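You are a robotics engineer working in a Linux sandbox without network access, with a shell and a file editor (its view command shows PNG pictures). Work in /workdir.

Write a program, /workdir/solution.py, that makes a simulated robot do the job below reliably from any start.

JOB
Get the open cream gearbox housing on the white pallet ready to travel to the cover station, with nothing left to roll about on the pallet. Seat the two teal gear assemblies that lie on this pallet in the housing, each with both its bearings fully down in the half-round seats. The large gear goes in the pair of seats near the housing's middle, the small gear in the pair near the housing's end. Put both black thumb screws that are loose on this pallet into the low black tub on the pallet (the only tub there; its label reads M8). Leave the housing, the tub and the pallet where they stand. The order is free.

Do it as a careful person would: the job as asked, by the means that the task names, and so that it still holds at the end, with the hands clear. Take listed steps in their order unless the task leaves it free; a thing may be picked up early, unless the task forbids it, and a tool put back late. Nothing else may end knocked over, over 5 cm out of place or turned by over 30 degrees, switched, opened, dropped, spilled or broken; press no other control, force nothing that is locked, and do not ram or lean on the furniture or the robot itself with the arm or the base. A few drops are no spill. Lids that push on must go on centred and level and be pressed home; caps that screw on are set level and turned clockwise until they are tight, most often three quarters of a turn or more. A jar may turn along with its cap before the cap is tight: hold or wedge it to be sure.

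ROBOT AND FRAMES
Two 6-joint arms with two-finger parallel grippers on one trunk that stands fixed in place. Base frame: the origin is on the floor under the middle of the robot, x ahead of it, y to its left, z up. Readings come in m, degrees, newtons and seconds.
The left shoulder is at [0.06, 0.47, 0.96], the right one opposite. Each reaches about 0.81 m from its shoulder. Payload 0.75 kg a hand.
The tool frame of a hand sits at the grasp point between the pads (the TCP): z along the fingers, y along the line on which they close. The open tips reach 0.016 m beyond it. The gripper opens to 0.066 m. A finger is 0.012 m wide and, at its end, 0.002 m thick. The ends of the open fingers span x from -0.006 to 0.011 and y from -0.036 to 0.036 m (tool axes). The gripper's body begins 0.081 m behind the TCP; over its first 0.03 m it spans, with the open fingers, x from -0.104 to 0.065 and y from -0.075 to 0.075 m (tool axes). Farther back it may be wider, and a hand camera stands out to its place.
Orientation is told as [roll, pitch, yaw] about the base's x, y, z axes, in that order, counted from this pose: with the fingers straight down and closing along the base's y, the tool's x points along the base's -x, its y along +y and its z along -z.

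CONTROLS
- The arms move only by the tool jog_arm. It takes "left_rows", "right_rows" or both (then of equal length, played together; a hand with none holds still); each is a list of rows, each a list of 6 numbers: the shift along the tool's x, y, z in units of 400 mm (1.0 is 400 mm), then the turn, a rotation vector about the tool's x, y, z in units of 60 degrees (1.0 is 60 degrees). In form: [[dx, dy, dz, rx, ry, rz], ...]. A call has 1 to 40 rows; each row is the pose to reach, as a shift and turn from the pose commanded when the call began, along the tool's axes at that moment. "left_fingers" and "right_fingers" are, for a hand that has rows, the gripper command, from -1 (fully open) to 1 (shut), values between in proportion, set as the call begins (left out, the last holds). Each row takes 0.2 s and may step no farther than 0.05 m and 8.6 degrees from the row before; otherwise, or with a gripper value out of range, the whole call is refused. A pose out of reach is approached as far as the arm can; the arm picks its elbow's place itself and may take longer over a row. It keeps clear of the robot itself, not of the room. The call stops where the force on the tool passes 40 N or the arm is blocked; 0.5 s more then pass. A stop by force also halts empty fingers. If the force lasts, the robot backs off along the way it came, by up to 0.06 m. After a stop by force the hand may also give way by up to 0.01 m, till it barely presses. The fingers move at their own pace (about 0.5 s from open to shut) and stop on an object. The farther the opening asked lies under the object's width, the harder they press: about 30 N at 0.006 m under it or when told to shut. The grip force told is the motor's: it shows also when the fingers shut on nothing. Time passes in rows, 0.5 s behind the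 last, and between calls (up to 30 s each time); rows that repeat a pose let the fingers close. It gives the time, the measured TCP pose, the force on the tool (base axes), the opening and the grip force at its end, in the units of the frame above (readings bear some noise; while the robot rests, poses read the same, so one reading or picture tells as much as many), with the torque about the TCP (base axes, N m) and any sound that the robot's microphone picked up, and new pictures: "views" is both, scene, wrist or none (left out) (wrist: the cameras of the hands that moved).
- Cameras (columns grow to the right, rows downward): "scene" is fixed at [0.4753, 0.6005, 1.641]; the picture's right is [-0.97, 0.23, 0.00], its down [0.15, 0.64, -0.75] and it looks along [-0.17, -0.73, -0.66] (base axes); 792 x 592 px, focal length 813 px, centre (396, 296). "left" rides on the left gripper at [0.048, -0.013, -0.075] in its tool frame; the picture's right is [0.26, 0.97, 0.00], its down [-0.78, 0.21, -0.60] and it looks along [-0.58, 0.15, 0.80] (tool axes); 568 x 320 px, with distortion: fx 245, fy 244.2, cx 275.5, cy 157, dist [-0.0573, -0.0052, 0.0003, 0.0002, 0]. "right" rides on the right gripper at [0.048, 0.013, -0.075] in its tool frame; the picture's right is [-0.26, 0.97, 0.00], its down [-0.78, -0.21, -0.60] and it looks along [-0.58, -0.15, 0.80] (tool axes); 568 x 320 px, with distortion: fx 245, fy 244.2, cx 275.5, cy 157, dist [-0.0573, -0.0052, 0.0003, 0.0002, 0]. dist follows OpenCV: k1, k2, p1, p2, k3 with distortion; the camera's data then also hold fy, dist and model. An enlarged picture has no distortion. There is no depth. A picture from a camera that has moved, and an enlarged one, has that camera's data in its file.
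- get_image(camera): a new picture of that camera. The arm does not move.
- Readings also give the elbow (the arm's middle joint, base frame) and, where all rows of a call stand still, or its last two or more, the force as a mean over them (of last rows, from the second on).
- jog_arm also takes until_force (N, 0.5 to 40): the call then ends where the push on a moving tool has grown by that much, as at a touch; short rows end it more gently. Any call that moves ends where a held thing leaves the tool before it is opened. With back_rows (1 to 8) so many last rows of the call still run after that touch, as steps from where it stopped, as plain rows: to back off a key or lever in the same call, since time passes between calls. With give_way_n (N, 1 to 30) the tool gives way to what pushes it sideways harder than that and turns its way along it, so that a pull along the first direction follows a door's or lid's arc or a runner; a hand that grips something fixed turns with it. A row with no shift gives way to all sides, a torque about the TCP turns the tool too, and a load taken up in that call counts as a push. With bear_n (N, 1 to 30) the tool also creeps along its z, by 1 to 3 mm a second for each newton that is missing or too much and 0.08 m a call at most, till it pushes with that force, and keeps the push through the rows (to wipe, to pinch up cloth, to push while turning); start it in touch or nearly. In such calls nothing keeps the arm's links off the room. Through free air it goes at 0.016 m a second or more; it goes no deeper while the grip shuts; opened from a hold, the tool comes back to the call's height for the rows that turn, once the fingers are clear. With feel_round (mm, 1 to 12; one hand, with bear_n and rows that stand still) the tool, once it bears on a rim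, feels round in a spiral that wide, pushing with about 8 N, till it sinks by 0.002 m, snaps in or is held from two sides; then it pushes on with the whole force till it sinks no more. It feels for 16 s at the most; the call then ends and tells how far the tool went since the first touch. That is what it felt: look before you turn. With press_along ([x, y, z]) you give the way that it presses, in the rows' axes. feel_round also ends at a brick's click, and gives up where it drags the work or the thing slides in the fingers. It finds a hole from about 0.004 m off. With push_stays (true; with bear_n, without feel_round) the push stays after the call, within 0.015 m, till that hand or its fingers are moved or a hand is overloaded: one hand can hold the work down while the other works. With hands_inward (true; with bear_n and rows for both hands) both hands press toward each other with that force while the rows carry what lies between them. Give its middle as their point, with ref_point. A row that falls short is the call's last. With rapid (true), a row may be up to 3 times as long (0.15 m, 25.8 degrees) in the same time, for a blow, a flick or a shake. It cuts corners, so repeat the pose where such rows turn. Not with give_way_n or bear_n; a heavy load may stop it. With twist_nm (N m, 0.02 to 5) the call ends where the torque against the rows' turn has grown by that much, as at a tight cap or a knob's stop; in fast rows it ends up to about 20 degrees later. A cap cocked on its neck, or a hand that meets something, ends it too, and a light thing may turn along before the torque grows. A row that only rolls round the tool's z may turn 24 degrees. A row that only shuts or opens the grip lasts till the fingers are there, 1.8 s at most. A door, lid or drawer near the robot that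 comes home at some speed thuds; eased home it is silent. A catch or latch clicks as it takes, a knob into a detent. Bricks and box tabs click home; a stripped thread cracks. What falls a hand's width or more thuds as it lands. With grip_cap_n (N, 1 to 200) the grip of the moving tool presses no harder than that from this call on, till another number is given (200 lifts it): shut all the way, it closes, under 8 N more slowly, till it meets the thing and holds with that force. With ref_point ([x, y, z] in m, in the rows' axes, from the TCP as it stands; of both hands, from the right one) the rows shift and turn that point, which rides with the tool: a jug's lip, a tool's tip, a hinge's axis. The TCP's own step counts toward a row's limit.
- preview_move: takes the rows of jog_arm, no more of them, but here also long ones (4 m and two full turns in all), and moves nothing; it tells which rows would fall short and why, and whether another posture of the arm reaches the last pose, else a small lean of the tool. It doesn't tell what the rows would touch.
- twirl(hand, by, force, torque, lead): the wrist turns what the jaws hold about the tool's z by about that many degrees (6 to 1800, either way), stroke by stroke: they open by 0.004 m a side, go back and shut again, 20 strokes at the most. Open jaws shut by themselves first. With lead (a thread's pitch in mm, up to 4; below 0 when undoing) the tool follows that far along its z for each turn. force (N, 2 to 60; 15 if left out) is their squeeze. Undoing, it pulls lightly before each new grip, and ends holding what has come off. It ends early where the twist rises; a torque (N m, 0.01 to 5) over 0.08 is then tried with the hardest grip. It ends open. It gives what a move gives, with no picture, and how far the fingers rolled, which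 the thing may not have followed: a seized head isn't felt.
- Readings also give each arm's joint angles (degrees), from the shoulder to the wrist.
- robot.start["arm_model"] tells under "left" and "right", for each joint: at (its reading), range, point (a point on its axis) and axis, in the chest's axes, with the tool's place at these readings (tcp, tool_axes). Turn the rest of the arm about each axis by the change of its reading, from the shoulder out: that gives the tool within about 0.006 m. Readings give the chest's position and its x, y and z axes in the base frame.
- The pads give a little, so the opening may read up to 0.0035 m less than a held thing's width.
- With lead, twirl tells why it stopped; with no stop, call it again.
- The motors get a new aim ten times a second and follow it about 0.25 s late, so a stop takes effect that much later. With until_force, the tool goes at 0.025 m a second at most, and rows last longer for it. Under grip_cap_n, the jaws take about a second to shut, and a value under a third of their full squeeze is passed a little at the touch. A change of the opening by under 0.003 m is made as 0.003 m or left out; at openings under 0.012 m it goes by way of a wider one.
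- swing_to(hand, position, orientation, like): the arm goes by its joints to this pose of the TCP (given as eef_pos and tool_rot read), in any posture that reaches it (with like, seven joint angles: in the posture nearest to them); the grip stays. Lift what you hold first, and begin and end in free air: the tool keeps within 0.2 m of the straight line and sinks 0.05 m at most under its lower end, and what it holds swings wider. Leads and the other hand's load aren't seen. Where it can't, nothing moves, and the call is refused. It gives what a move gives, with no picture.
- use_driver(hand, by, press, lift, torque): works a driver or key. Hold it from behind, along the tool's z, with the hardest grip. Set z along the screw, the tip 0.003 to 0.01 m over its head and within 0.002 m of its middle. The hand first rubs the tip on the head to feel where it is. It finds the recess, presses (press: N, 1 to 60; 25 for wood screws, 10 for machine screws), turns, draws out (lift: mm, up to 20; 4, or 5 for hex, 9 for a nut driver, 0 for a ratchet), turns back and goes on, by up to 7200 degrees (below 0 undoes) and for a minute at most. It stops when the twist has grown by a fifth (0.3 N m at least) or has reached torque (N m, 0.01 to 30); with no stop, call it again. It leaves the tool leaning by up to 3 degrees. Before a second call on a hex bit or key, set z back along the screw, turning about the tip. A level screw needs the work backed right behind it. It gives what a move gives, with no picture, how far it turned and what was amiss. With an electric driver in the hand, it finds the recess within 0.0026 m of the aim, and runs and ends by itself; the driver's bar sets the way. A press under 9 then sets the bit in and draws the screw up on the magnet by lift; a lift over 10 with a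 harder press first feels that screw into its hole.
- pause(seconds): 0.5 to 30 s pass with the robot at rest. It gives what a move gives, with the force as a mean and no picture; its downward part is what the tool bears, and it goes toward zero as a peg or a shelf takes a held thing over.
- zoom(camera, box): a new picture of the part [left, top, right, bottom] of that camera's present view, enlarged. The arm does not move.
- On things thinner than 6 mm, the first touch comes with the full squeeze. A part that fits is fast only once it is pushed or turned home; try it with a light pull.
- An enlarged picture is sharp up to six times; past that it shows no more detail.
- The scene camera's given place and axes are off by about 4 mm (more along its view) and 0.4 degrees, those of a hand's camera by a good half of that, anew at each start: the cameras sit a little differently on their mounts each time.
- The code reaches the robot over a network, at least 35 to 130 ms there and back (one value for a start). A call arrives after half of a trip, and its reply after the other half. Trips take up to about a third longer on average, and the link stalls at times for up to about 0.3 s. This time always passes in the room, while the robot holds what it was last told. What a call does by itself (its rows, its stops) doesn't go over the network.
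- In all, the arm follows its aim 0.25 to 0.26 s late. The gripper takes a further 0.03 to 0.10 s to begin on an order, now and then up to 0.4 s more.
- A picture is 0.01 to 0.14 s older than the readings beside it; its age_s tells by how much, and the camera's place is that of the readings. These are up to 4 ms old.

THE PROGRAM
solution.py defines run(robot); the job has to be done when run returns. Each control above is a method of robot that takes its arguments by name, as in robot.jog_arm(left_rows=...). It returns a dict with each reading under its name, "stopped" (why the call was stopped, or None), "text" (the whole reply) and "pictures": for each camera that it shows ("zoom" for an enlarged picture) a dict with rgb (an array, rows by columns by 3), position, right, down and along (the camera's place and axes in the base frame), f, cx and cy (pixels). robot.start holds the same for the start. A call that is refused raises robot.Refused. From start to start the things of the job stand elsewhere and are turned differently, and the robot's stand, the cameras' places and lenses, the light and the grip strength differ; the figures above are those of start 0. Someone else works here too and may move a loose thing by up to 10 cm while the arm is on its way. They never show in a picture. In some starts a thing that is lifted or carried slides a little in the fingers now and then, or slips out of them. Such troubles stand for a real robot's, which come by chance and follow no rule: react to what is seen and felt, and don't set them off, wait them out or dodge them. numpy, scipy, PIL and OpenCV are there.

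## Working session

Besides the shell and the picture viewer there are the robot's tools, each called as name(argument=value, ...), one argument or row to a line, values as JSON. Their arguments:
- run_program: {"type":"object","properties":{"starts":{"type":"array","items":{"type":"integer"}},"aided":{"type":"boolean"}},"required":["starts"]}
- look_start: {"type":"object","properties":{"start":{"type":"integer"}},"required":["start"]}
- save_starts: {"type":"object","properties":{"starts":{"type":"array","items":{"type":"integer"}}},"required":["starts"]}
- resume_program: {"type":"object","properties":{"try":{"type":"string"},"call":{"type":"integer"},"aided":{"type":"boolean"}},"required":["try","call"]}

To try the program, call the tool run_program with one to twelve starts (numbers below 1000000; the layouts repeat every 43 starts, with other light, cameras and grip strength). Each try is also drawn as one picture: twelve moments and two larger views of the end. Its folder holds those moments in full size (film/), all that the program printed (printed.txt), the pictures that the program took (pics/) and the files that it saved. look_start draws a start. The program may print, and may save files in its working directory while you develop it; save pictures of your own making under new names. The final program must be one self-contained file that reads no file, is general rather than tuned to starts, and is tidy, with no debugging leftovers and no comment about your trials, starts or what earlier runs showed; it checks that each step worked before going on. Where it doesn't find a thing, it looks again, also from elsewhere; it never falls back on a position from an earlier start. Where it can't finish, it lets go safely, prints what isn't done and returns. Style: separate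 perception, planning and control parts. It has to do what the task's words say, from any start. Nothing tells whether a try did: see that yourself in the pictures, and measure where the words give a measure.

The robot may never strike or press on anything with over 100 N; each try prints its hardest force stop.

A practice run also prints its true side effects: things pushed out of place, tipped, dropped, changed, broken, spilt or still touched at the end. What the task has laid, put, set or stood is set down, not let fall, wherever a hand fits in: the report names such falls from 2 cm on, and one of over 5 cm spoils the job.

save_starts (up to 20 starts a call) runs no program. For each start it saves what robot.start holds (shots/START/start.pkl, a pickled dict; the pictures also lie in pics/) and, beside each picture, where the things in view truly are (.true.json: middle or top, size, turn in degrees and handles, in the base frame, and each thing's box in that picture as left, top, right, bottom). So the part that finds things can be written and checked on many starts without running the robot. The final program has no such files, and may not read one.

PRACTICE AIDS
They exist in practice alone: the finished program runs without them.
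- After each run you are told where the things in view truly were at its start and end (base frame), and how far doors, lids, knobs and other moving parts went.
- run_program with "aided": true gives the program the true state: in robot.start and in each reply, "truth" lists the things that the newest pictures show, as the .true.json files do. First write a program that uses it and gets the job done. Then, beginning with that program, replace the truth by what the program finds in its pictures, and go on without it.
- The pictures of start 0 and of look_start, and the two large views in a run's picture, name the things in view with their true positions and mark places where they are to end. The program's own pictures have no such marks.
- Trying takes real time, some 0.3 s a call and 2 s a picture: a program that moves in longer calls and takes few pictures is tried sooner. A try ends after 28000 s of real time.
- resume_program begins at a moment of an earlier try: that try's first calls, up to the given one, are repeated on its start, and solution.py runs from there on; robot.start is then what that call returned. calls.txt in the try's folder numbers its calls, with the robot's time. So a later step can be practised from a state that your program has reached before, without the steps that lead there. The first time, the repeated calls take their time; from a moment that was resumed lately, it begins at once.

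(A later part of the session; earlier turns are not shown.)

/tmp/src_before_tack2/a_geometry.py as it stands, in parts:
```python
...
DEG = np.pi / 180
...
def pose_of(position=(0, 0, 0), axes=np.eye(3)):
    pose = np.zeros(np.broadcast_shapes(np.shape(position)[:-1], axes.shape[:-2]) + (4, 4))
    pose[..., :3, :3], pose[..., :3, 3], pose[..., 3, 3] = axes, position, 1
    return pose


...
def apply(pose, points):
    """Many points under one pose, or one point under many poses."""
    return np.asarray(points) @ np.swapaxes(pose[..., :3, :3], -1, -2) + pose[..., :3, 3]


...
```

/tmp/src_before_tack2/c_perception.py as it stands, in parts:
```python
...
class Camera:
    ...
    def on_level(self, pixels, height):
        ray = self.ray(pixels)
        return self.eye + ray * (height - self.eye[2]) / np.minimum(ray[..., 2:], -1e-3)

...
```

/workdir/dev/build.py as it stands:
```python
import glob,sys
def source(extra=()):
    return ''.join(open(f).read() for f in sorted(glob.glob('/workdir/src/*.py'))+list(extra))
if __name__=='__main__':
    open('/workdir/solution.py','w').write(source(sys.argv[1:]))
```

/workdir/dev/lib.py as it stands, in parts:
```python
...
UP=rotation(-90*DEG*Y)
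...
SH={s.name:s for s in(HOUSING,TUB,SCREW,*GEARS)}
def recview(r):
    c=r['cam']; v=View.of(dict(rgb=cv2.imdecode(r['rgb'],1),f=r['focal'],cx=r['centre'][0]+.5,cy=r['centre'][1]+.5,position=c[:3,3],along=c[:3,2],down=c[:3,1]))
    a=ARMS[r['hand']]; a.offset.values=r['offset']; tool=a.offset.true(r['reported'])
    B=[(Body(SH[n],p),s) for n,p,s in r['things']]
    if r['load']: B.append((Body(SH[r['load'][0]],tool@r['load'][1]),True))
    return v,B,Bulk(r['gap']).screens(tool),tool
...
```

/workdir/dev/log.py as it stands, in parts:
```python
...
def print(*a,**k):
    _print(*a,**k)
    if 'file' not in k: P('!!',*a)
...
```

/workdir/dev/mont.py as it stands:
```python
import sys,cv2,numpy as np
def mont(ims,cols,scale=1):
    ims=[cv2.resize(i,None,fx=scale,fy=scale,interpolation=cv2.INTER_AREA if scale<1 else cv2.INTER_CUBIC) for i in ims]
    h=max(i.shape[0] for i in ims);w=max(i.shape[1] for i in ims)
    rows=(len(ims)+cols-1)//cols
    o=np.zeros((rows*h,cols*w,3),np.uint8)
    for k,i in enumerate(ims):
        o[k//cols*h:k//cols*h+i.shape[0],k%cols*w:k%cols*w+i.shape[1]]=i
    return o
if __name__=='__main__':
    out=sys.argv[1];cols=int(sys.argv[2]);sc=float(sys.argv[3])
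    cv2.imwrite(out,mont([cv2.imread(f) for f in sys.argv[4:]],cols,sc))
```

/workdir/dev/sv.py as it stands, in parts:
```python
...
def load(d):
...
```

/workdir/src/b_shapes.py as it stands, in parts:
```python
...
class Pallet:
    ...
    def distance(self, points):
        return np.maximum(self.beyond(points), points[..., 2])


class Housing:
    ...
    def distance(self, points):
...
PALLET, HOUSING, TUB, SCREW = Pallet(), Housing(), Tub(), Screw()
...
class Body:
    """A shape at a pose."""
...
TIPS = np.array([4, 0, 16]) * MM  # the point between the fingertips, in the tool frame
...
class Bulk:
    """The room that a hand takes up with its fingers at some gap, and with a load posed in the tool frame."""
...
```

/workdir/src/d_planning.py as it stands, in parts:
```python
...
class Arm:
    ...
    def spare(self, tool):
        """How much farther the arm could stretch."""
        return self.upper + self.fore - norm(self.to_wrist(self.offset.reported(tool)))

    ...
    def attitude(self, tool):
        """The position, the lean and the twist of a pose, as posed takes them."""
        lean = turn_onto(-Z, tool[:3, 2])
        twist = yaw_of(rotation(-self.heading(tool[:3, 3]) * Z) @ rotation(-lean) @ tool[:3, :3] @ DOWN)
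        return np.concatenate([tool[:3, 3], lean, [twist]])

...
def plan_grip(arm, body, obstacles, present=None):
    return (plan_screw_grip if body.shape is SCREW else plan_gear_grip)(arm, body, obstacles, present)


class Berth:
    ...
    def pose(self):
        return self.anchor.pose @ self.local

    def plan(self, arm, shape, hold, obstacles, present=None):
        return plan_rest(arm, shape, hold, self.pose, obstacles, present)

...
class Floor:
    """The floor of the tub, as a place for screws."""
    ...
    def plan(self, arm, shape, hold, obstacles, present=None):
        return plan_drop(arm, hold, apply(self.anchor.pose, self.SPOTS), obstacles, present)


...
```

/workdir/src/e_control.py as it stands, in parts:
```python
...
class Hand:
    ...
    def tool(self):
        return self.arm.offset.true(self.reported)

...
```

```bash
cd /workdir && grep -n "==\|!!\|STOP\|^scene\|^find" runs/021_start2/log.txt | cut -c1-220; sed -n 1,200p runs/021_start2/log.txt | awk '/== take thumb screw/{c++} c>=1' | head -75 | cut -c1-200
```

```text
5:find housing  True 0.95/521 0.44/243 0.35/194 [495.6 -38.3 998. ] 1.2s
6:find tub  True 0.84/168 0.48/97 0.45/89 [676.1 -65.6 920.1] 3.9s
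7:find large gear  True 0.77/253 0.65/212 0.44/160 [673.6  99.2 965.9] 2.9s
8:find small gear  True 0.81/288 0.81/288 0.69/248 [523.3 124.8 943.8] 1.9s
9:find thumb screw  True 0.95/79 0.70/61 0.75/9 [426.8 104.8 948.5] 0.8s
10:find thumb screw  True 0.71/62 0.75/9 0.57/24 [ 391.6 -152.   948.5] 0.7s
11:scene 0 t11 housi 0.95/523 [ 1.5 -2.4 -2.8] missing []
12:== take thumb screw right t11
15:find thumb screw  False 1.00/15 0.56/30 0.48/26  0.4s
16:find thumb screw fallen False 0.73/66 0.00/0 0.00/0  1.3s
17:!! Setback: the thumb screw is not where it was.
22:find thumb screw  False 0.62/26 0.53/23 0.55/6  0.8s
23:find thumb screw fallen True 0.96/87 0.63/17 0.71/10 [405.1  29.2 913.8] 4.0s
24:scene 2 t56 housi 0.95/522 [-0.1  0.1 -0.2] | tub 0.82/163 [-0.2  0.1  0.2] | large 0.79/258 [ 0.3 -0.3 -0.4] | small 0.82/293 [ 0.4 -0.6 -0.5] | thumb 0.76/66 [-0.1  0.  -0.1] missing []
25:== take thumb screw right t56
40:== put thumb screw right t86
56:find thumb screw  False 0.73/8 0.55/23 0.53/21  0.7s
57:find thumb screw fallen False 0.51/19 0.00/0 0.00/0  4.1s
58:scene 10 t131 housi 0.96/528 [ 0.   1.  -0.1] | tub 0.83/164 [-0.5 -0.2  0. ] | large 0.76/249 [-0.1 -0.1 -0.1] | small 0.83/297 [ 0.4 -0.5 -0.2] | thumb 0.97/88 [ 0.5 -0.2 -0.1] missing []
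59:== take small gear left t131
72:== put small gear left t156
76:== set_down small gear left t161
99:find thumb screw  False 0.00/0 0.00/0 0.00/0  0.7s
100:find thumb screw fallen False 0.61/23 0.53/17 0.00/0  3.9s
101:scene 22 t193 housi 0.95/455 [-0.1  0.4  0.1] | tub 0.82/156 [-0.2  0.3 -0.1] | large 0.78/257 [-0.2 -0.6 -0.1] | thumb 0.96/87 [ 0.5 -0.5  0.1] | small 0.73/192 [ 0.8 -0.2  0.2] missing []
102:== take small gear right t193
116:== put small gear right t220
120:== set_down small gear right t225
145:find thumb screw  False 0.00/0 0.00/0 0.00/0  0.7s
146:find thumb screw fallen False 0.51/18 0.50/18 0.00/0  3.7s
147:scene 34 t261 housi 0.98/455 [-0.1 -0.4  0.1] | tub 0.82/164 [ 0.   0.8 -0.1] | large 0.78/255 [ 0.1  0.  -0.1] | thumb 0.92/84 [ 0.5 -0.3  0. ] | small 0.75/199 [ 0.1 -0.4 -0.1] missing []
149:== take large gear left t261
162:== put large gear left t289
164:  STOP row 7 ( he force on the tool passed it spare 28
168:== set_down large gear left t301
203:find thumb screw  False 0.00/0 0.00/0 0.00/0  0.7s
204:find thumb screw fallen False 0.59/24 0.53/17 0.00/0  3.9s
205:scene 50 t354 housi 0.94/347 [0.  0.9 0.1] | tub 0.83/167 [ 0.1 -0.7  0. ] | thumb 0.96/87 [ 0.5 -0.5  0. ] | small 0.72/166 [ 0.1  0.5 -0.1] | large 0.67/170 [ 1.  -0.7  0.6] missing []
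212:!! Not done: a thumb screw is not in the tub.
== take thumb screw right t11
  mv 36 miss [ 0.1 -2.4 -5.9] 0.4deg |F| 9 sp66 gap 45.9
look 1 t39 housi 1.00/33 [-0.1 -1.   0.7] | small 0.85/78 [-6.3 12.7  0.3] | -thumb 0.00/0 [ 1.1 -1.2 -0.3]  off [ 4.8 -6.3  0.  -0.2  0.3 -2. ]  0.6s
find thumb screw  False 1.00/15 0.56/30 0.48/26  0.4s
find thumb screw fallen False 0.73/66 0.00/0 0.00/0  1.3s
!! Setback: the thumb screw is not where it was.
  mv  5 miss [-2.3 -1.5 -3.5] 0.7deg |F|24 sp49 gap 45.9
  mv  1 miss [-1.8 -0.8  0.9] 0.4deg |F| 8 sp49 gap 45.9
  mv 33 miss [-0.8 -0.5  0.4] 0.4deg |F|14 sp186 gap 45.9
  confirm [0.  0.  0.2 0.  0.  0. ] lag [-0.1  0.2 -0.7 -0.2  0.3  0.3] t56.1
find thumb screw  False 0.62/26 0.53/23 0.55/6  0.8s
find thumb screw fallen True 0.96/87 0.63/17 0.71/10 [405.1  29.2 913.8] 4.0s
scene 2 t56 housi 0.95/522 [-0.1  0.1 -0.2] | tub 0.82/163 [-0.2  0.1  0.2] | large 0.79/258 [ 0.3 -0.3 -0.4] | small 0.82/293 [ 0.4 -0.6 -0.5] | thumb 0.76/66 [-0.1  0.  -0.1] missing []
== take thumb screw right t56
  mv 28 miss [0.5 1.1 1.7] 0.5deg |F| 9 sp125 gap 45.9
look 3 t75 housi 0.98/107 [-1.4  0.4 -0.2] | thumb 0.85/46 [-0.4  1.7 -0.8] | thumb 0.78/66 [-7.  12.1 16. ]  off [ 0.3 -6.6  2.  -1.2  0.2 -2.3]  0.4s
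  mv  7 miss [2.9 0.8 2.1] 0.4deg |F| 3 sp139 gap 45.9
look 4 t78 housi 1.00/50 [ 0.6 -0.1 -0.1] | thumb 0.81/44 [-0.4 -0.3  0.2] | thumb 0.91/73 [0.4 0.4 0.1]  off [ 0.5 -6.9  1.8 -1.3  0.2 -2.2]  0.3s
  mv  4 miss [ 0.7 -0.5 -0.9] 0.3deg |F| 8 sp149 gap 45.9
  mv  1 miss [0.7 0.2 2.4] 0.3deg |F| 9 sp151 gap 45.9
  mv  1 miss [ 0.4 -0.2  0.7] 0.2deg |F| 9 sp153 gap 45.9
  settled [ 0.  -0.6  0.9] (2, 2, 2.5)
look 5 t82 thumb 0.76/41 [ 0.1 -0.  -0.5]  off [ 0.2 -7.   2.  -1.4  0.2 -2.1]  0.1s
  settled [-0.   1.3  0.9] (2.5, 2.5, 3)
look 6 t83 *thumb 0.94/30 [0.9 0.2 0.1]  off [ 0.3 -7.   2.  -1.4  0.2 -2.1]  0.1s
  mv  4 miss [-0.3 -0.4 -5.8] 0.7deg |F|10 sp141 gap 16.2
  mv  1 miss [0.4 0.7 2. ] 0.2deg |F|12 sp137 gap 16.2
look 7 t86 *thumb 1.00/32 [-0.   0.1 -0.2] | housi 1.00/60 [0.3 0.4 0.3] | thumb 0.84/64 [-0.3  0.3  0.3]  off [ 0.4 -7.4  1.8 -1.4  0.3 -2.2]  0.3s
== put thumb screw right t86
  rest 11.2 [  40.4  -35.9    0.  -163.7] [675.8 -80.4 974.6] sp26 
  mv 63 miss [ 0.5 -1.5 -2.7] 0.3deg |F|25 sp35 gap 16.2
look 8 t104 **thumb 0.82/33 [ 0.7  0.1 -1.5] | housi 1.00/40 [-0.9 -0.9 -0.1] | tub 0.89/151 [ 2.4 -0.3  1.2] | large 0.68/219 [-2.6  0.9  2.8] | small 0.81/117 [-1.9  0.1  2.1]  off [-2.4 -3.2 -5.2 -
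  rest 8.2 [  40.2  -36.     0.  -163.7] [678.2 -82.3 975.9] sp25 
  mv  7 miss [ 1.2 -0.   4.4] 0.4deg |F|18 sp25 gap 16.2
look 9 t108 *thumb 0.83/34 [-0.1  0.  -0. ] | tub 0.88/113 [ 0.3 -0.2  0.3] | large 0.65/202 [ 0.2 -0.4  0.4] | small 0.91/132 [-1.1  0.1  0.2]  off [-2.  -3.4 -5.8 -1.   2.  -0.5]  0.4s
  rest 8.2 [  40.2  -36.     0.  -163.7] [678.4 -82.5 976. ] sp24 
  mv  4 miss [-0.6 -1.  -6.7] 0.1deg |F|32 sp24 gap 16.2
  mv  1 miss [-1.3 -0.5 -6.7] 1.0deg |F|19 sp26 gap 16.2
  mv  1 miss [-1.1 -0.8 -1. ] 0.6deg |F|19 sp25 gap 16.2
  mv  2 miss [ 4.1  1.  20.4] 2.5deg |F|20 sp19 gap 28.2
  mv  3 miss [ 0.9 -1.4 -3.2] 0.6deg |F|17 sp22 gap 28.2
  mv  7 miss [ 0.5 -0.  -9.8] 0.4deg |F|21 sp46 gap 28.2
  mv 39 miss [ 1.1 -2.5  3.2] 0.7deg |F|11 sp184 gap 28.2
  confirm [0.  0.  0.2 0.  0.  0. ] lag [-0.1 -0.6 -0.5  0.  -0.  -0. ] t131.1
find thumb screw  False 0.73/8 0.55/23 0.53/21  0.7s
find thumb screw fallen False 0.51/19 0.00/0 0.00/0  4.1s
scene 10 t131 housi 0.96/528 [ 0.   1.  -0.1] | tub 0.83/164 [-0.5 -0.2  0. ] | large 0.76/249 [-0.1 -0.1 -0.1] | small 0.83/297 [ 0.4 -0.5 -0.2] | thumb 0.97/88 [ 0.5 -0.2 -0.1] missing []
== take small gear left t131
  mv 28 miss [-0.7  0.9  3.3] 0.3deg |F|13 sp56 gap 45.9
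look 11 t146 -large 0.66/33 [1.1 0.2 0.3] | small 0.85/283 [3.2 0.  7.7] | -thumb 0.54/37 [ 0.5  4.2 -5.5]  off [-1.7 -1.2 -6.8  0.8  0.1 -0.7]  0.5s
  mv  7 miss [ 0.4  0.2 -2.3] 0.3deg |F| 3 sp60 gap 45.9
look 12 t149 large 0.84/42 [1.6 2.  0.5] | small 0.85/224 [ 0.1  1.1 -0.8] | thumb 0.97/63 [-0.5 -1.  -1.5]  off [-3.5 -2.1 -5.7  1.6  0.1 -0.9]  0.4s
  mv  4 miss [-0.6  0.2 -6.2] 0.6deg |F| 5 sp66 gap 45.9
  mv  1 miss [ 0.7 -0.3 -1. ] 0.3deg |F|13 sp67 gap 45.9
  settled [ 0.5 -0.3 -0.5] (2, 2, 2.5)
look 13 t152 large 0.90/26 [0.2 0.2 0.1] | small 0.85/206 [-0.4  0.6 -0.3] | thumb 0.99/69 [-0.6  0.  -0.5]  off [-4.  -2.3 -5.4  1.8  0.2 -1. ]  0.4s
  settled [ 1.4 -0.5 -0.1] (2.5, 2.5, 3)
look 14 t154 *small 0.86/190 [ 0.4 -0.8 -0.4] | large 0.90/27 [0.1 0.1 0.1] | thumb 0.99/69 [-0.4 -0.1 -0.3]  off [-3.9 -2.3 -5.4  1.8  0.2 -1. ] err [ 0.1 -0.3 -0.6] 0.4s
  mv  4 miss [1.4 3.6 0.4] 0.5deg |F|17 sp54 gap 27.0
look 15 t156 *small 0.83/187 [ 0.  -0.2  0. ] | large 0.78/54 [0.2 0.1 1.4] | thumb 0.99/86 [-0.4 -0.7 -0.3]  off [-3.3 -1.8 -5.7  1.9  0.3 -0.9] err [-0.1 -0.1 -0.6] 0.4s
== put small gear left t156
  rest 1.5 [-48.9  -0.2   0.  137.5] [492.9 -27.9 998.3] sp35 [ 33.5 158.1 -26.7  33.5 158.5 -26.6]
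  mv  9 miss [-1.3  1.   4.3] 0.7deg |F| 4 sp36 gap 27.0
look 16 t161 *small 0.74/163 [-0.  -0.4 -0.6] | housi 0.80/197 [0.9 0.  0.4] | tub 0.98/56 [ 0.1 -0.2  1.1]  off [-4.1 -3.3 -7.5  2.   0.3 -0.7] err [ 0.4 -0.4 -1.4] 0.4s
== set_down small gear left t161
  rest 1.4 [-50.3  -1.3   0.  137.9] [492.7 -28.2 998.3] sp41 [ 1.5 58.5 73.7  1.5 57.8 73.4]
  mv 10 miss [ 1.1 -0.2  6.6] 0.7deg |F|20 sp26 gap 27.0
look 17 t165 *small 0.77/171 [ 0. -0. -0.] | housi 0.96/184 [ 0.1  0.4 -0.7] | tub 1.00/40 [ 0.1 -0.2  0.2]  off [-5.  -4.  -6.7  2.2  0.2 -0.7] err [-0.1 -1.  -1.1] 0.4s
  rest 1.4 [-48.9  -1.    0.  137.9] [492.5 -28.  998.2] sp38 [ 0.9  0.3 47.1  0.9  0.7 48.7]
  mv  3 miss [-1.2  0.6 -1.1] 0.3deg |F|13 sp31 gap 27.0
  mv  1 miss [-0.4  0.1 -2.1] 0.3deg |F| 9 sp32 gap 27.0
  settled [-0.5  0.4 -2.2] (0.8, 2, 3)
  mv 19 miss [-0.4  0.4 -3.3] 0.3deg |F| 6 sp38 gap 27.0
look 18 t172 *small 0.82/185 [-0.   0.6  0.8] | housi 0.86/139 [0.3 1.  0.2]  off [-5.8 -3.9 -6.7  2.1  0.1 -1. ] err [-0.4 -0.6 -0.4] 0.4s
  bearings small [-0.4  0.5  7.  -0.4  1.3  8.1] True
```

```bash
cd /workdir && python dev/mont.py /tmp/m.jpg 2 0.9 runs/021_start2/v00.jpg runs/021_start2/v01.jpg runs/021_start2/v02.jpg runs/021_start2/v03.jpg; head -20 runs/017_start2/log.txt | cut -c1-200
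```

```text
  mv 11 miss [ 2.4  2.6 -1.8] 0.3deg |F|14 sp185 gap 66.0
  confirm [-0.1 -0.3 -1.4 -0.   0.2  0.4] lag [-0.2 -0.6  0.1  0.  -0.  -0. ] t3.8
  mv 23 miss [ 0.8 -0.7 -0.6] 1.1deg |F|11 sp184 gap 66.0
  confirm [ 1.9 -1.   0.  -0.6 -0.3 -0.4] lag [ 0.2  0.  -0.  -0.2 -0.2  0.1] t10.0
find housing  True 0.95/519 0.44/244 0.35/191 [495.7 -38.4 998. ] 1.1s
find tub  True 0.83/167 0.52/103 0.47/95 [676.2 -65.6 920.1] 3.6s
find large gear  True 0.76/248 0.66/216 0.44/158 [673.8  99.3 965.9] 2.7s
find small gear  True 0.81/287 0.81/287 0.70/249 [523.4 124.9 943.8] 1.7s
find thumb screw  True 0.95/79 0.69/60 0.62/26 [426.9 104.8 948.5] 0.7s
find thumb screw  True 0.70/61 0.64/27 0.00/0 [ 391.5 -151.9  948.5] 0.6s
scene 0 t10 housi 0.95/523 [ 1.5 -2.3 -2.8] missing []
== take thumb screw right t10
  mv 36 miss [ -1.2   1.  -11.4] 1.1deg |F| 9 sp63 gap 45.9
look 1 t36 small 0.85/70 [0.  1.9 0.7] | thumb 0.99/72 [-4.9  9.4 -2.1]  off [ 4.5 -6.4  1.8 -0.1  0.1 -2.4]  0.3s
  mv  6 miss [-0.8 -1.5 -3. ] 0.5deg |F|14 sp51 gap 45.9
look 2 t38 small 0.85/75 [ 0.7 -0.2  0.7] | thumb 0.98/62 [ 0.3 -0.   0.2]  off [ 2.7 -5.7  0.7 -0.1  0.1 -2.6]  0.2s
  mv  4 miss [-1.9  0.4 -4. ] 0.5deg |F|28 sp41 gap 45.9
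  mv  1 miss [-0.3 -1.1 -1.4] 0.3deg |F|29 sp38 gap 45.9
  settled [-0.3 -1.1 -1.4] (2, 2, 2.5)
look 3 t41 small 0.89/88 [-0.6 -0.5  0.3] | thumb 1.00/54 [-0.5 -0.3  0.3]  off [ 2.3 -5.8  0.3 -0.2  0.3 -2.4]  0.2s
```

View /tmp/m.jpg

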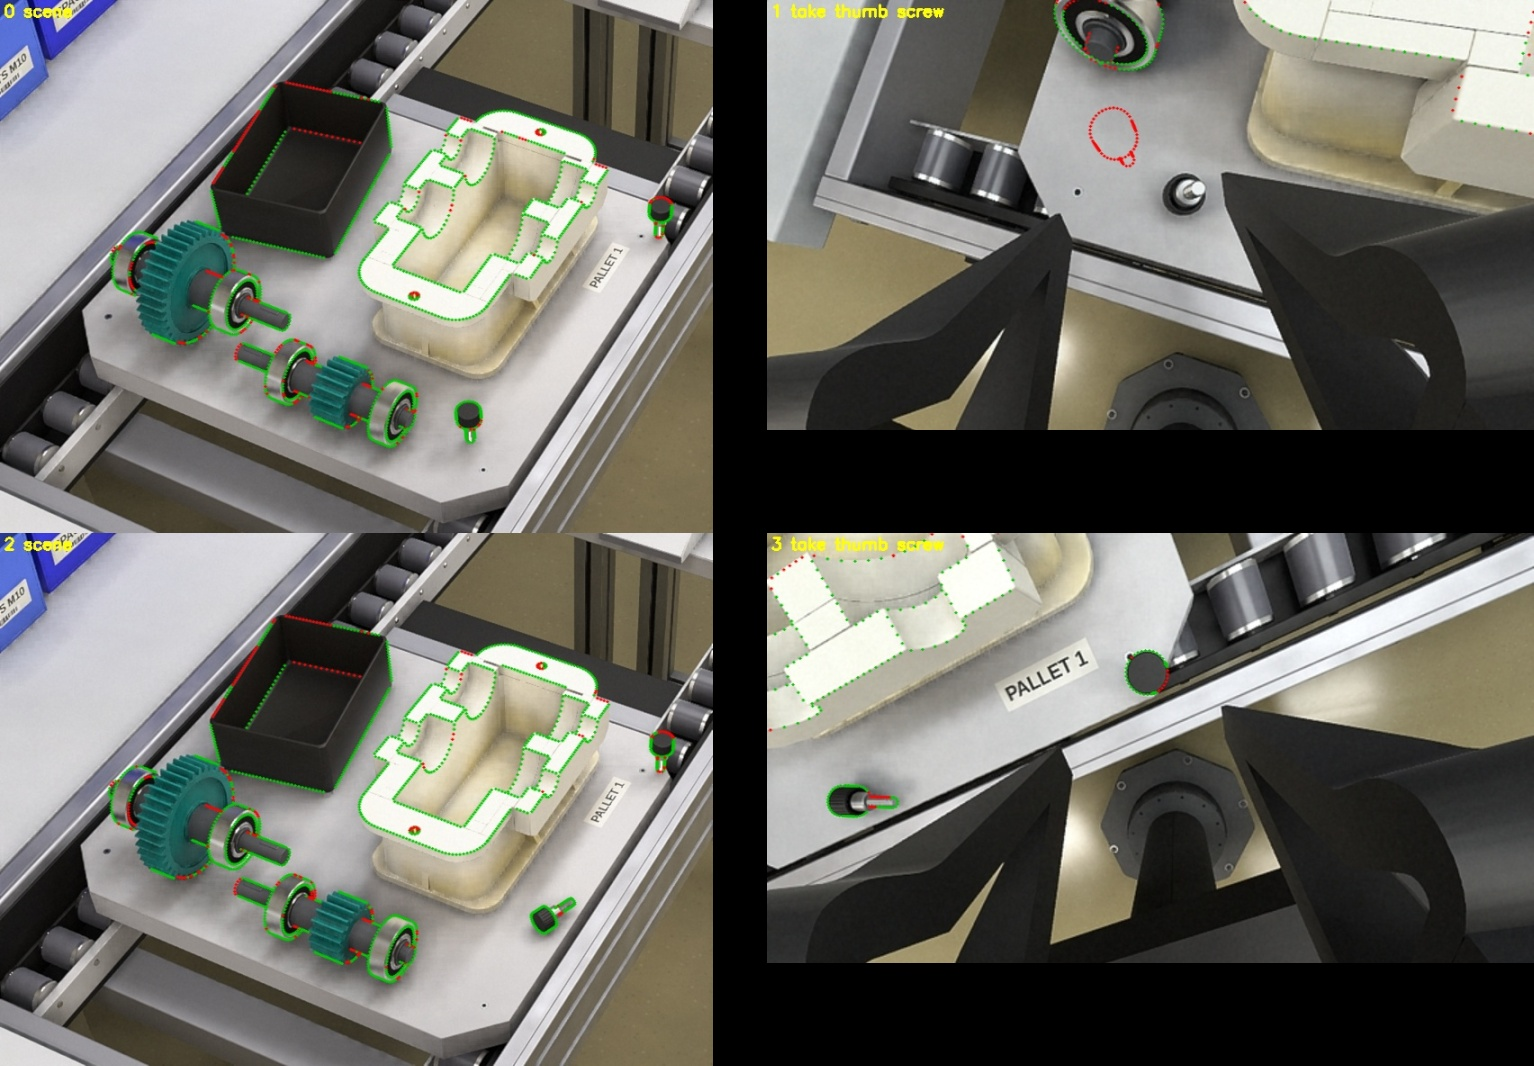

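```bash
cd /workdir && cat src/c_perception.py
```

```text
# ======================================================================================
# Perception
# ======================================================================================

def camera_pose(picture):
    """The reported pose of a picture's camera: x right, y down, z along the view."""
    return pose_of(picture["position"], axes_from(np.array(picture["along"]), np.array(picture["down"])))


class Camera:
    """A pinhole camera at a pose."""

    def __init__(self, pose, focal, centre, size):
        self.pose, self.focal, self.centre, self.size = pose, focal, np.array(centre), np.array(size)

    def at(self, pose):
        return Camera(pose, self.focal, self.centre, self.size)

    @property
    def eye(self):
        return self.pose[:3, 3]

    def project(self, points):
        local = (points - self.eye) @ self.pose[:3, :3]
        return self.centre + self.focal * local[..., :2] / np.maximum(local[..., 2:], 1e-3)

    def ray(self, pixels):
        flat = (np.asarray(pixels, float) - self.centre) / self.focal
        return unit(np.concatenate([flat, np.ones_like(flat[..., :1])], axis=-1) @ self.pose[:3, :3].T)

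    def on_level(self, pixels, height):
        ray = self.ray(pixels)
        return self.eye + ray * (height - self.eye[2]) / np.minimum(ray[..., 2:], -1e-3)

    def inside(self, pixels, margin=3):
        return np.all((pixels >= margin) & (pixels <= self.size - 1 - margin), axis=-1)


class View(Camera):
    """An undistorted picture, with its camera."""
    BINS = 16

    def __init__(self, rgb, pose, focal, centre):
        super().__init__(pose, focal, centre, rgb.shape[1::-1])
        self.rgb = rgb
        red, green, blue = cv2.split(cv2.GaussianBlur(self.rgb.astype(np.float32), (0, 0), 0.8))
        self.light = 0.4 * red + 0.4 * green + 0.2 * blue
        self.teal = np.clip((np.minimum(green, 1.25 * blue) - red) / (green + red + 25), 0, 0.35)
        level = cv2.GaussianBlur(self.light, (0, 0), 6) + 40
        self.gradients = [(cv2.Sobel(channel, cv2.CV_32F, 1, 0) / 8 * gain, cv2.Sobel(channel, cv2.CV_32F, 0, 1) / 8 * gain)
                          for channel, gain in ((self.light, 1 / level), (self.teal, 2.5))]
        self._responses = {}
        self.offset, self.carrier, self.place = None, self.pose, np.eye(4)

    @staticmethod
    def of(picture):
        return View(picture["rgb"], camera_pose(picture), picture["f"], (picture["cx"] - 0.5, picture["cy"] - 0.5))

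    def plumb(self, middle, half, step):
        """The square round a point as seen from the same eye looking straight down, a pixel to a step on its level."""
        count = int(2 * half / step)
        camera = Camera(pose_of(self.eye, np.diag([1.0, -1.0, -1.0])), (self.eye - middle)[2] / step, (0, 0), (count, count))
        camera.centre = count / 2 - camera.project(middle)
        pixels = np.stack(np.meshgrid(range(count), range(count)), axis=-1)
        source = self.project(camera.on_level(pixels, middle[2])).astype(np.float32)
        smooth = cv2.GaussianBlur(self.rgb, (0, 0), 0.3 * step * self.focal / norm(self.eye - middle))
        return View(cv2.remap(smooth, source, None, cv2.INTER_LINEAR, borderValue=(90, 90, 90)), camera.pose, camera.focal, camera.centre)

    def mount(self, offset, carrier, place):
        """Put the camera at its place on a carrier whose reported pose is off by the offset."""
        self.offset, self.carrier, self.place = offset, carrier, place
        self.pose = offset.true(carrier) @ place
        return self

    @staticmethod
    def sample(image, pixels):
        pixels = np.asarray(pixels, np.float32)
        grid = pixels.reshape(len(pixels), -1, 2)
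        return cv2.remap(image, grid, None, cv2.INTER_LINEAR, borderMode=cv2.BORDER_REPLICATE).reshape(pixels.shape[:-1])

    def shows(self, colour, points):
        """Which of the points appear in the colour: teal, dark or black."""
        pixels = self.project(points)
        if colour == "teal":
            return self.sample(self.teal, pixels) > 0.12
        return self.sample(self.light, pixels) < {"dark": 0.52, "black": 0.4}[colour] * np.percentile(self.light, 90)

    def response(self, channel, direction, either_way, slack):
        """How well each pixel lies near an edge that rises in one of BINS directions."""
        key = (channel, direction % (self.BINS // 2) if either_way else direction, either_way, slack)
        if key not in self._responses:
            angle = 2 * np.pi * direction / self.BINS
            gx, gy = self.gradients[channel]
            size = np.hypot(gx, gy) + 1e-6
            agreement = (gx * np.float32(np.cos(angle)) + gy * np.float32(np.sin(angle))) / size
            agreement = np.abs(agreement) if either_way else np.maximum(agreement, 0)
            value = agreement ** 6 * size ** 2 / (size ** 2 + 0.015 ** 2)
            value = cv2.dilate(value, np.ones((2 * slack - 1,) * 2, np.uint8))
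            self._responses[key] = cv2.GaussianBlur(value, (0, 0), 0.7 * slack)
        return self._responses[key]


def unobstructed(points, eye, bodies, margin):
    """Which points can be seen from the eye past the bodies, found by walking along each ray."""
    length = norm(eye - points)
    direction = (eye - points) / length[:, None]
    clear = np.ones(len(points), bool)
    for body in bodies:
        nearest = np.sum((body.position - points) * direction, axis=1)
        miss = norm(points + direction * nearest[:, None] - body.position)
        rays = np.flatnonzero(clear & (miss < body.shape.radius + margin))
        walked = np.maximum(2 * MM, nearest[rays] - body.shape.radius)
        end = np.minimum(length[rays], nearest[rays] + body.shape.radius)
        for _ in range(45):
            going = walked < end
            rays, walked, end = rays[going], walked[going], end[going]
            if not len(rays):
                break
            room = body.distance(points[rays] + direction[rays] * walked[:, None])
            hit = room < margin
            clear[rays[hit]] = False
            walked = np.where(hit, np.inf, walked + np.maximum(room - margin, 1.5 * MM))
    return clear


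def in_sight(camera, points, bodies):
    """Which points lie well within the camera's picture and behind none of the bodies."""
    seen = camera.inside(camera.project(points), 12)
    seen[seen] = unobstructed(points[seen], camera.eye, bodies, -0.15 * MM)
    return seen


def visible_edges(view, body, others, margin=1.5 * MM):
    """The body's edges that neither it nor the other bodies hide."""
    edges = body.shape.edges(apply(inverse(body.pose), view.eye))
    points = apply(body.pose, edges.point)
    keep = unobstructed(points, view.eye, [body], -0.15 * MM)
    keep[keep] = unobstructed(points[keep], view.eye, others, margin)
    return edges[keep]


def project_edges(view, pose, edges):
    """Pixels of the edges, and their normals in the picture, pointing up the expected slope."""
    pixels = view.project(apply(pose, edges.point))
    tangent = unit(view.project(apply(pose, edges.point + 1e-4 * edges.tangent)) - pixels)
    inward = view.project(apply(pose, edges.point + 1e-4 * edges.inward)) - pixels
    normal = tangent[:, ::-1] * (1, -1)
    flip = np.where(np.sum(normal * inward, axis=1) < 0, -1, 1) * np.where(edges.sign < 0, -1, 1)
    return pixels, normal * flip[:, None]


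def slide_edges(view, pose, edges, reach, slack=2):
    """How well the edges match when slid over the picture by up to reach pixels each way."""
    pixels, normal = project_edges(view, pose, edges)
    direction = np.round(np.arctan2(normal[:, 1], normal[:, 0]) / (2 * np.pi) * View.BINS).astype(int) % View.BINS
    total = np.zeros((2 * reach + 1,) * 2, np.float32)
    for (u, v), channel, way, sign in zip(np.round(pixels).astype(int), edges.channel, direction, edges.sign):
        u0, u1 = max(u - reach, 0), min(u + reach + 1, view.size[0])
        v0, v1 = max(v - reach, 0), min(v + reach + 1, view.size[1])
        if u0 < u1 and v0 < v1:
            patch = view.response(channel, way, sign == 0, slack)[v0:v1, u0:u1]
            total[v0 - v + reach:v1 - v + reach, u0 - u + reach:u1 - u + reach] += patch if sign else 0.6 * patch
    total /= max(len(edges), 1)
    _, score, _, place = cv2.minMaxLoc(total)
    return score, np.array(place, float) - reach


def match_edges(view, pose, edges, reach):
    """For each edge point: how far along its normal the picture's edge lies, and how strong it is."""
    pixels, normal = project_edges(view, pose, edges)
    offsets = np.arange(-reach - 0.5, reach + 0.6, 0.5)
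    spots = pixels[:, None] + offsets[None, :, None] * normal[:, None]
    slope = np.zeros(spots.shape[:2])
    for channel, (gx, gy) in enumerate(view.gradients):
        these = edges.channel == channel
        if these.any():
            x, y = view.sample(gx, spots[these]), view.sample(gy, spots[these])
            rise = x * normal[these, :1] + y * normal[these, 1:]
            slope[these] = rise * (rise / (np.hypot(x, y) + 1e-6)) ** 4
    slope = np.where(edges.sign[:, None] == 0, np.abs(slope), slope)
    before, here, after = slope[:, :-2], slope[:, 1:-1], slope[:, 2:]
    strength = np.where((here >= before) & (here > after) & (here > 0.004), here / (np.abs(here) + 0.02), 0)
    best = np.argmax(strength * np.exp(-0.5 * (offsets[1:-1] / (0.7 * reach)) ** 2), axis=1)
    row = np.arange(len(best))
    before, here, after = before[row, best], here[row, best], after[row, best]
    fine = 0.25 * (before - after) / np.minimum(before - 2 * here + after, -1e-9)
    return pixels, normal, offsets[1:-1][best] + np.clip(fine, -0.5, 0.5), strength[row, best] * view.inside(pixels)


class Fit:
    """A fitted pose, with the share of the edges in view that match and their number."""

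    def __init__(self, shape, pose, share=0.0, count=0, information=None):
        self.pose, self.share, self.count, self.information = pose, share, count, information
        self.evidence = count * (share - (0.42 if shape in GEARS else 0.5))  # glints hide many of a gear's edges


def fit_edges(view, body, others, covariance, prior=None):
    """Refine a body's pose on the picture's edges.

    covariance tells how far the pose may be from the prior: three shifts and three turns, base axes.
    """
    pose, prior = body.pose, body.pose if prior is None else prior
    stiffness = np.linalg.inv(covariance)
    blur = 1.5 if body.shape is TUB else 1.0  # its rounded edges run into shadow
    for step, reach in enumerate(blur * np.array([5, 4, 3, 2.5, 2, 2, 1.5])):
        if step % 3 == 0:
            edges = visible_edges(view, Body(body.shape, pose), others)
            edges = edges[view.inside(view.project(apply(pose, edges.point)))]
            if len(edges) < 8:
                return Fit(body.shape, pose)
        pixels, normal, offset, strength = match_edges(view, pose, edges, reach)
        points = apply(pose, edges.point)
        pull = np.stack([np.sum((view.project(points + 1e-5 * axis) - pixels) * normal, axis=1) / 1e-5 for axis in (X, Y, Z)], axis=1)
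        jacobian = np.hstack([pull, np.cross(points - pose[:3, 3], pull)])
        back, change = difference(pose, prior), np.zeros(6)
        for _ in range(4):
            weight = strength / (1 + ((offset - jacobian @ change) / (0.4 * reach)) ** 2) ** 2
            information = jacobian.T @ (weight[:, None] * jacobian) + stiffness
            change = np.linalg.solve(information, jacobian.T @ (weight * offset) + stiffness @ back)
        pose = changed(pose, change)
    matched = (strength > 0.25) & (np.abs(offset - jacobian @ change) < blur * np.clip(0.6 * MM * norm(pull), 1.0, 1.6))
    return Fit(body.shape, pose, matched.mean(), int(matched.sum()), information - stiffness)


def fit_near(view, body, others, covariance, reach, spins=(0.0,), depths=(1.0,)):
    """Fit a body that may show up to reach pixels from where it is expected, and turned in the picture."""
    edges = visible_edges(view, body, others)
    edges = edges[view.inside(view.project(apply(body.pose, edges.point)), -reach)]
    if len(edges) < 8:
        return Fit(body.shape, body.pose)
    edges = edges[::1 + len(edges) // 220]
    pivot = apply(body.pose, edges.point.mean(axis=0))
    sight, tries = pivot - view.eye, []
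    for spin, depth in itertools.product(spins, depths):
        pose = shifted(turned(body.pose, spin * unit(sight), pivot), (depth - 1) * sight)
        score, slide = slide_edges(view, pose, edges, reach)
        tries.append((score, turned(pose, turn_onto(sight, view.ray(view.project(pivot) + slide)), view.eye)))
    tries.sort(key=lambda t: -t[0])
    fits = [fit_edges(view, Body(body.shape, pose), others, covariance, body.pose) for _, pose in tries[:3]]
    return max(fits, key=lambda fit: fit.share * fit.count)


def spread_of(shift, turn):
    """A covariance from standard deviations in mm and degrees, one for all axes or one for each."""
    return np.diag(np.concatenate([np.broadcast_to(shift, 3) * MM, np.broadcast_to(turn, 3) * DEG]) ** 2)


def fit_expected(view, body, others, covariance):
    """Fit a body within the room that the covariance leaves it; None if too little of it is in view."""
    edges = visible_edges(view, body, others)
    points = apply(body.pose, edges.point)
    points = points[view.inside(view.project(points))]
    if len(points) < 25:
        return None
    middle = points.mean(axis=0)
    sight, distance = unit(middle - view.eye), norm(middle - view.eye)
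    carry = carry_over(middle - body.position)[:3]
    shift = carry @ covariance @ carry.T
    along = np.sqrt(sight @ shift @ sight)
    across = np.sqrt(max(np.trace(shift) - along ** 2, 0))
    spin = np.sqrt(sight @ covariance[3:, 3:] @ sight)
    size = view.focal * np.sqrt(np.mean(norm(points - middle) ** 2)) / distance

    def steps(deviation):
        count = min(int(2 * deviation * size / 5 + 0.5), 2)
        return np.arange(-count, count + 1) * 2 * deviation / (count + 0.5)

    reach = int(np.clip(2.5 * view.focal * across / distance, 10, 70))
    return fit_near(view, body, others, covariance, reach, steps(spin), 1 + steps(along / distance))


def search(view, shape, poses, reach, others, covariance):
    """Slide a shape level from each of the poses, by up to reach; returns the best places with their fits, the clearest first."""
    step, places = min(shape.radius / 50, 2.5 * MM), poses[:, :3, 3]
    middle = (places.min(axis=0) + places.max(axis=0)) / 2
    plumb = view.plumb(middle, np.abs(places - middle).max() + reach + 2 * shape.radius, step)
    tries = []
    for pose in poses:
        edges = visible_edges(plumb, Body(shape, pose), [])
        score, slide = slide_edges(plumb, pose, edges[::1 + len(edges) // 150], int(reach / step))
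        tries.append((score, pose_of(plumb.on_level(plumb.project(pose[:3, 3]) + slide, pose[2, 3]), pose[:3, :3])))
    bodies = []
    for _, pose in sorted(tries, key=lambda t: -t[0]):
        if len(bodies) < 8 and all(norm(pose[:3, 3] - body.position) > 8 * MM or pose[:3, 0] @ body.pose[:3, 0] < 0.95 for body in bodies):
            bodies.append(Body(shape, pose))
    return sorted(((body, fit_near(view, body, others, covariance, 6)) for body in bodies), key=lambda found: -found[1].evidence)


def likely_poses(view, shape, rests, pallet, others, cell):
    """The resting poses, placed in each cell of the pallet where the view shows the shape's colour."""
    poses, spots = [], apply(pallet.pose, PALLET.spots(4 * MM, -8 * MM))
    for height in np.unique(rests[:, 2, 3]):
        spots[:, 2] = height
        likely = spots[view.shows(shape.colour, spots)]
        cells = np.unique(np.round(likely[in_sight(view, likely, others)] * (1, 1, 0) / cell), axis=0) * cell
        poses += [shifted(rest, place) for rest in rests[rests[:, 2, 3] == height] for place in cells]
    return np.array(poses)


def coloured(view, body, others):
    """Whether a good part of the body is in sight, and shows its colour."""
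    points = apply(body.pose, body.shape.swatch)
    seen = in_sight(view, points, others)
    return seen.mean() > 0.35 and view.shows(body.shape.colour, points[seen]).mean() > 0.6


class Offset:
    """How far the true pose of the scene camera lies from the reported one."""
    PRIOR = spread_of(5, 0.5)

    def __init__(self):
        self.values = np.zeros(len(self.PRIOR))

    def basis(self, reported):
        """The shift and turn that each of the values stands for, as columns."""
        return np.eye(6)

    def true(self, reported):
        return changed(reported, self.basis(reported) @ self.values)

    def reported(self, true):
        guess = true
        for _ in range(2 if true.ndim > 2 else 3):
            guess = changed(true, -self.basis(guess) @ self.values)
        return guess

    def nudge(self, change):
        self.values = self.values + change


class HandOffset(Offset):
    """The same for a hand: the errors of six joints, a shift fixed in the tool, and a rest in base axes."""
    PRIOR = block_diag(np.diag([1.0, 1.0, 1.0, 3.0, 3.0, 3.0]) ** 2 * DEG ** 2, np.eye(3) * (1.2 * MM) ** 2, spread_of(2.5, 0.2))

    def __init__(self, jacobian):
        super().__init__()
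        self.jacobian = jacobian

    def basis(self, reported):
        basis = np.zeros(reported.shape[:-2] + (6, 15))
        basis[..., :6], basis[..., :3, 6:9], basis[..., 9:] = self.jacobian(reported), reported[..., :3, :3], np.eye(6)
        return basis

    @staticmethod
    def drift(distance, sag):
        """What the offset may change by when the hand moves this far and the joints sag by this angle."""
        return block_diag(np.diag([0, sag, sag, sag, sag, 0]) ** 2, np.zeros((3, 3)),
                          spread_of(min(0.15 + 8 * distance, 1.2), min(0.03 + 1.5 * distance, 0.25)))


class Belief:
    """A Kalman filter over the poses of the things and the offsets of the cameras that see them."""

    def __init__(self):
        self.sizes, self.covariance = {}, np.zeros((0, 0))

    def slot(self, member):
        start = sum(itertools.islice(self.sizes.values(), list(self.sizes).index(member)))
        return slice(start, start + self.sizes[member])

    def add(self, member, covariance):
        self.sizes[member] = len(covariance)
        self.covariance = block_diag(self.covariance, covariance)

    def remove(self, member):
        slot = self.slot(member)
        self.covariance = np.delete(np.delete(self.covariance, slot, 0), slot, 1)
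        del self.sizes[member]

    def loosen(self, members, covariance):
        """Allow for one unknown change that these members share."""
        for a, b in itertools.product(members, repeat=2):
            self.covariance[self.slot(a), self.slot(b)] += covariance

    def _sighting(self, view, body):
        """How the pose in which the view shows the body depends on the members, and its covariance."""
        model = np.zeros((6, len(self.covariance)))
        model[:, self.slot(body)] = np.eye(6)
        model[:, self.slot(view.offset)] = -carry_over(body.position - view.carrier[:3, 3]) @ view.offset.basis(view.carrier)
        return model, model @ self.covariance @ model.T + spread_of(0.4, 0.25)

    def expected(self, view, body):
        return self._sighting(view, body)[1]

    def update(self, view, body, fit):
        model, expected = self._sighting(view, body)
        gain = self.covariance @ model.T @ np.linalg.inv(expected)
        left = np.linalg.inv(np.linalg.inv(expected) + fit.information)
        change = gain @ difference(body.pose, fit.pose)
        self.covariance -= gain @ (expected - left) @ gain.T
        for member in self.sizes:
            member.nudge(change[self.slot(member)])
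        view.mount(view.offset, view.carrier, view.place)


def convincing(fit, body, covariance):
    """Whether a fit rests on enough matching edges, and lies within the room that the covariance leaves."""
    if fit is None or fit.evidence < 8:
        return False
    change = difference(body.pose, fit.pose)
    return change @ np.linalg.solve(covariance, change) < 30


def fit_held(view, held, tool, screens):
    """The pose of a held thing, which may have slid in the fingers or swung round between them; None if it does not show."""
    swings = np.array([0, 25, -25, 50, -50, 75, -75]) * DEG
    swung = [Body(held.shape, turned(held.pose, swing * tool[:3, 1], apply(tool, TIPS - 4 * MM * Z))) for swing in swings]
    for guesses, spread in (([held], spread_of(3, 4)), (swung, spread_of(5, 10))):
        fits = [(fit_expected(view, guess, screens, spread), guess) for guess in guesses]
        fits = [fit for fit, guess in fits if convincing(fit, guess, spread)]
        if fits:
            return max(fits, key=lambda fit: fit.evidence).pose
    return None


class World:
    """The pallet and the things on it, as far as they are known."""
    WORKSPACE = np.array([0.52, 0.05, 0.0])  # the middle of the ground that the arms share
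    RESTING = spread_of((30, 30, 0.6), (0.3, 0.3, 5))  # how far a thing may be from the usual resting pose it is found in
    FALLEN = spread_of((30, 30, 15), 10)  # the same for an odd one

    def __init__(self):
        self.belief, self.pallet, self.things = Belief(), None, []
        self.doubted = set()  # things that may no longer be where they were
        self.screws_in_tub = 0
        self.mirages = []  # places where a screw was made out from afar, but not from near by

    def add(self, body, covariance):
        self.things.append(body)
        self.belief.add(body, covariance)

    def remove(self, body):
        self.things.remove(body)
        self.doubted.discard(body)
        self.belief.remove(body)

    def all(self, shape):
        return [body for body in self.things if body.shape is shape]

    def one(self, shape):
        return next(iter(self.all(shape)), None)

    def others(self, body):
        return [other for other in self.things if other is not body]

    def missing(self):
        """The shapes of the things that are not accounted for."""
        shapes = [shape for shape in (HOUSING, TUB, *GEARS) if self.one(shape) in self.doubted | {None}]
        return [PALLET] * (self.pallet is None) + shapes + [SCREW] * (2 - self.screws_in_tub - len(self.all(SCREW)))

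    def stir(self):
        """Allow for a push having rolled the pallet along its track, and shifted the things on it."""
        self.belief.loosen(self.things, spread_of((0.5, 4, 0), 0))
        for body in self.things:
            self.belief.loosen([body], spread_of((1, 1, 0), (0, 0, 0.5)))

    def observe(self, view, screens):
        """Learn from the things that the view shows about where they are expected, the clearest first; returns them."""
        seen, pending = [], self.things
        while True:
            spreads = {body: self.belief.expected(view, body) for body in pending}
            fits = {body: fit_expected(view, body, screens + self.others(body), spreads[body]) for body in pending}
            good = [body for body in pending if convincing(fits[body], body, spreads[body])]
            if not good:
                self.doubted -= set(seen)
                return seen
            seen.append(max(good, key=lambda body: fits[body].evidence))
            self.belief.update(view, seen[-1], fits[seen[-1]])
            pending = [body for body in pending if fits[body] and body not in seen]

    def plausible(self, view, body, others):
        """Whether a loose thing would be on the pallet, in a free place that shows its colour."""
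        if body.shape is SCREW and (sum(norm(body.position - place) < 12 * MM for place in self.mirages) > 1
                                    or any(TUB.contains(apply(inverse(tub.pose), body.position)) for tub in self.all(TUB))):
            return False
        swatch = apply(body.pose, body.shape.swatch)
        return (PALLET.beyond(apply(inverse(self.pallet.pose), body.position)) < 5 * MM and coloured(view, body, others)
                and all(other.distance(swatch).min() > -5 * MM for other in others))

    def find(self, view, screens, shape, fallen=False):
        """Search the view for one more screw, or for the one thing of another shape."""
        former = None if shape is SCREW else self.one(shape)
        others, spread = screens + self.others(former), self.FALLEN if fallen else self.RESTING
        if shape is HOUSING:
            poses, reach = shifted(shape.rests, self.WORKSPACE), 0.3
        else:
            cell = min(shape.radius, 60 * MM)
            poses, reach = likely_poses(view, shape, shape.odd_rests if fallen else shape.rests, self.pallet, others, cell), 0.6 * cell
        for body, fit in search(view, shape, poses, reach, others, spread + spread_of(4, 0.6)) if len(poses) else []:
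            clear = fit.share > shape.least_share and fit.count > shape.least_count
            if clear and (shape is HOUSING or self.plausible(view, Body(shape, fit.pose), others)):
                if former:
                    self.remove(former)
                    former.pose, body = body.pose, former
                self.add(body, spread)
                self.belief.update(view, body, fit_edges(view, Body(shape, fit.pose), others, self.belief.expected(view, body), body.pose))
                return True
        return False

    def find_pallet(self, view, screens):
        """Search the view for the pallet that the housing stands on."""
        poses = shifted(PALLET.rests, self.one(HOUSING).position * (1, 1, 0))
        _, fit = search(view, PALLET, poses, 0.17, screens + self.things, spread_of((10, 10, 5), (0.5, 0.5, 2)))[0]
        if fit.share > 0.6 and fit.count > 80:
            self.pallet = Body(PALLET, flat_pose(fit.pose[:3, 3] * (1, 1, 0) + PALLET_TOP * Z, yaw_of(fit.pose)))

    def locate(self, view, screens):
        """Search the view for the housing and for the pallet, as far as they are missing."""
        if HOUSING in self.missing():
            self.find(view, screens, HOUSING)
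        if self.pallet is None and self.one(HOUSING):
            self.find_pallet(view, screens)

    def survey(self, view, screens, fallen):
        """Search the view for everything that is missing; if told so, also for what may have fallen."""
        self.locate(view, screens)
        for shape in self.missing() if self.pallet else ():
            if shape is not HOUSING and not self.find(view, screens, shape) and fallen and shape is not TUB:
                self.find(view, screens, shape, fallen)
```

```bash
cd /workdir/dev && cat > v3.py <<'E'
from lib import *
R,M=pickle.load(open(sys.argv[1]+'/rec.pkl','rb')); r=[r for r in R if r['n']<=int(sys.argv[2])][-1]
things=[Body(SH[n],p) for n,p,s in r['things']]
for h in ARMS:
    o=[x for x in R if x['hand']==h and x['n']<=r['n']]
    if o: ARMS[h].offset.values=o[-1]['offset']
tub=[b for b in things if b.shape is TUB][0]
for b in things:
    print(b.shape.name,b.position*1000,b.pose[:3,0])
    if b.shape is SCREW:
        others=[o for o in things if o is not b]
        for a in ARMS.values():
            g=plan_grip(a,b,others); print('  ',a.name,g and (round(g.cost,1),a.attitude(g.tool)[3:]/DEG,a.spare(g.tool)))
            if g:
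                d=Floor(tub).plan(a,SCREW,g.hold,others); print('     drop',d and (round(d.cost,1),(d.tool@d.hold)[:3,3]*1000,(d.tool@d.hold)[:3,0]))
E
python v3.py ../runs/021_start2 21
```

```text
housing [492.56 -39.91 998.28] [ 1.    0.01 -0.  ]
tub [674.2  -64.74 919.61] [-0.16  0.99 -0.01]
large gear [671.63 101.93 966.22] [-1.  0. -0.]
thumb screw [397.19  42.21 928.37] [ 0.39  0.92 -0.03]
   left None
   right None
small gear [493.53 -26.98 996.61] [ 1.   -0.   -0.01]
```

```bash
cd /workdir/dev && python - <<'E'
from lib import *
R,M=pickle.load(open('../runs/021_start2/rec.pkl','rb'))
v,B,scr,tool=recview(R[0]); print(tool[:3,3],tool[:3,2],v.eye, apply(tool,TIPS))
s=Body(SCREW,pose_of([.427,.107,.9485],UP)); print('clearance',s.distance(apply(tool,Bulk(.046).points)).min())
px=np.array([1185-767,193])/1.35; print(v.on_level(px,.926), v.on_level(np.array([1195-767,187])/1.35,.954),v.on_level(np.array([1195-767,187])/1.35,.923))
E
grep -n "not where" -B3 ../runs/014_start14/log.txt ../runs/015_start14/log.txt | cut -c1-220; sed -n 1,14p ../runs/021_start2/calls.txt | tr '\n' ';'
```

```text
[0.38 0.07 1.  ] [ 0.61  0.33 -0.72] [0.37 0.05 1.09] [0.39 0.07 0.99]
clearance 0.05589023589938966
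[0.42 0.07 0.93] [0.41 0.06 0.95] [0.42 0.07 0.92]
../runs/015_start14/log.txt-52-look 14 t133 small 0.89/25 [-0.1 -0.1  0.1] | -thumb 0.03/2 [0.1 0.2 0. ]  off [-0.3  2.2  2.5  0.9  0.4  0.8]  0.2s
../runs/015_start14/log.txt-53-find thumb screw  False 0.77/24 0.51/41 0.00/0  0.2s
../runs/015_start14/log.txt-54-find thumb screw fallen True 0.87/41 0.65/59 0.63/55 [323.   95.8 918.4] 0.7s
../runs/015_start14/log.txt:55:!! Setback: the thumb screw is not where it was.
1 3.0 s jog_arm;2 3.8 s swing_to;3 9.3 s jog_arm;4 10.3 s jog_arm;5 11.1 s swing_to;6 11.2 s get_image;7 12.8 s get_image;8 12.9 s zoom;9 32.2 s jog_arm;10 37.6 s jog_arm;11 39.0 s jog_arm;12 39.0 s zoom;13 43.5 s jog_arm;14 44.5 s jog_arm;grep: ../runs/014_start14/log.txt: No such file or directory
```

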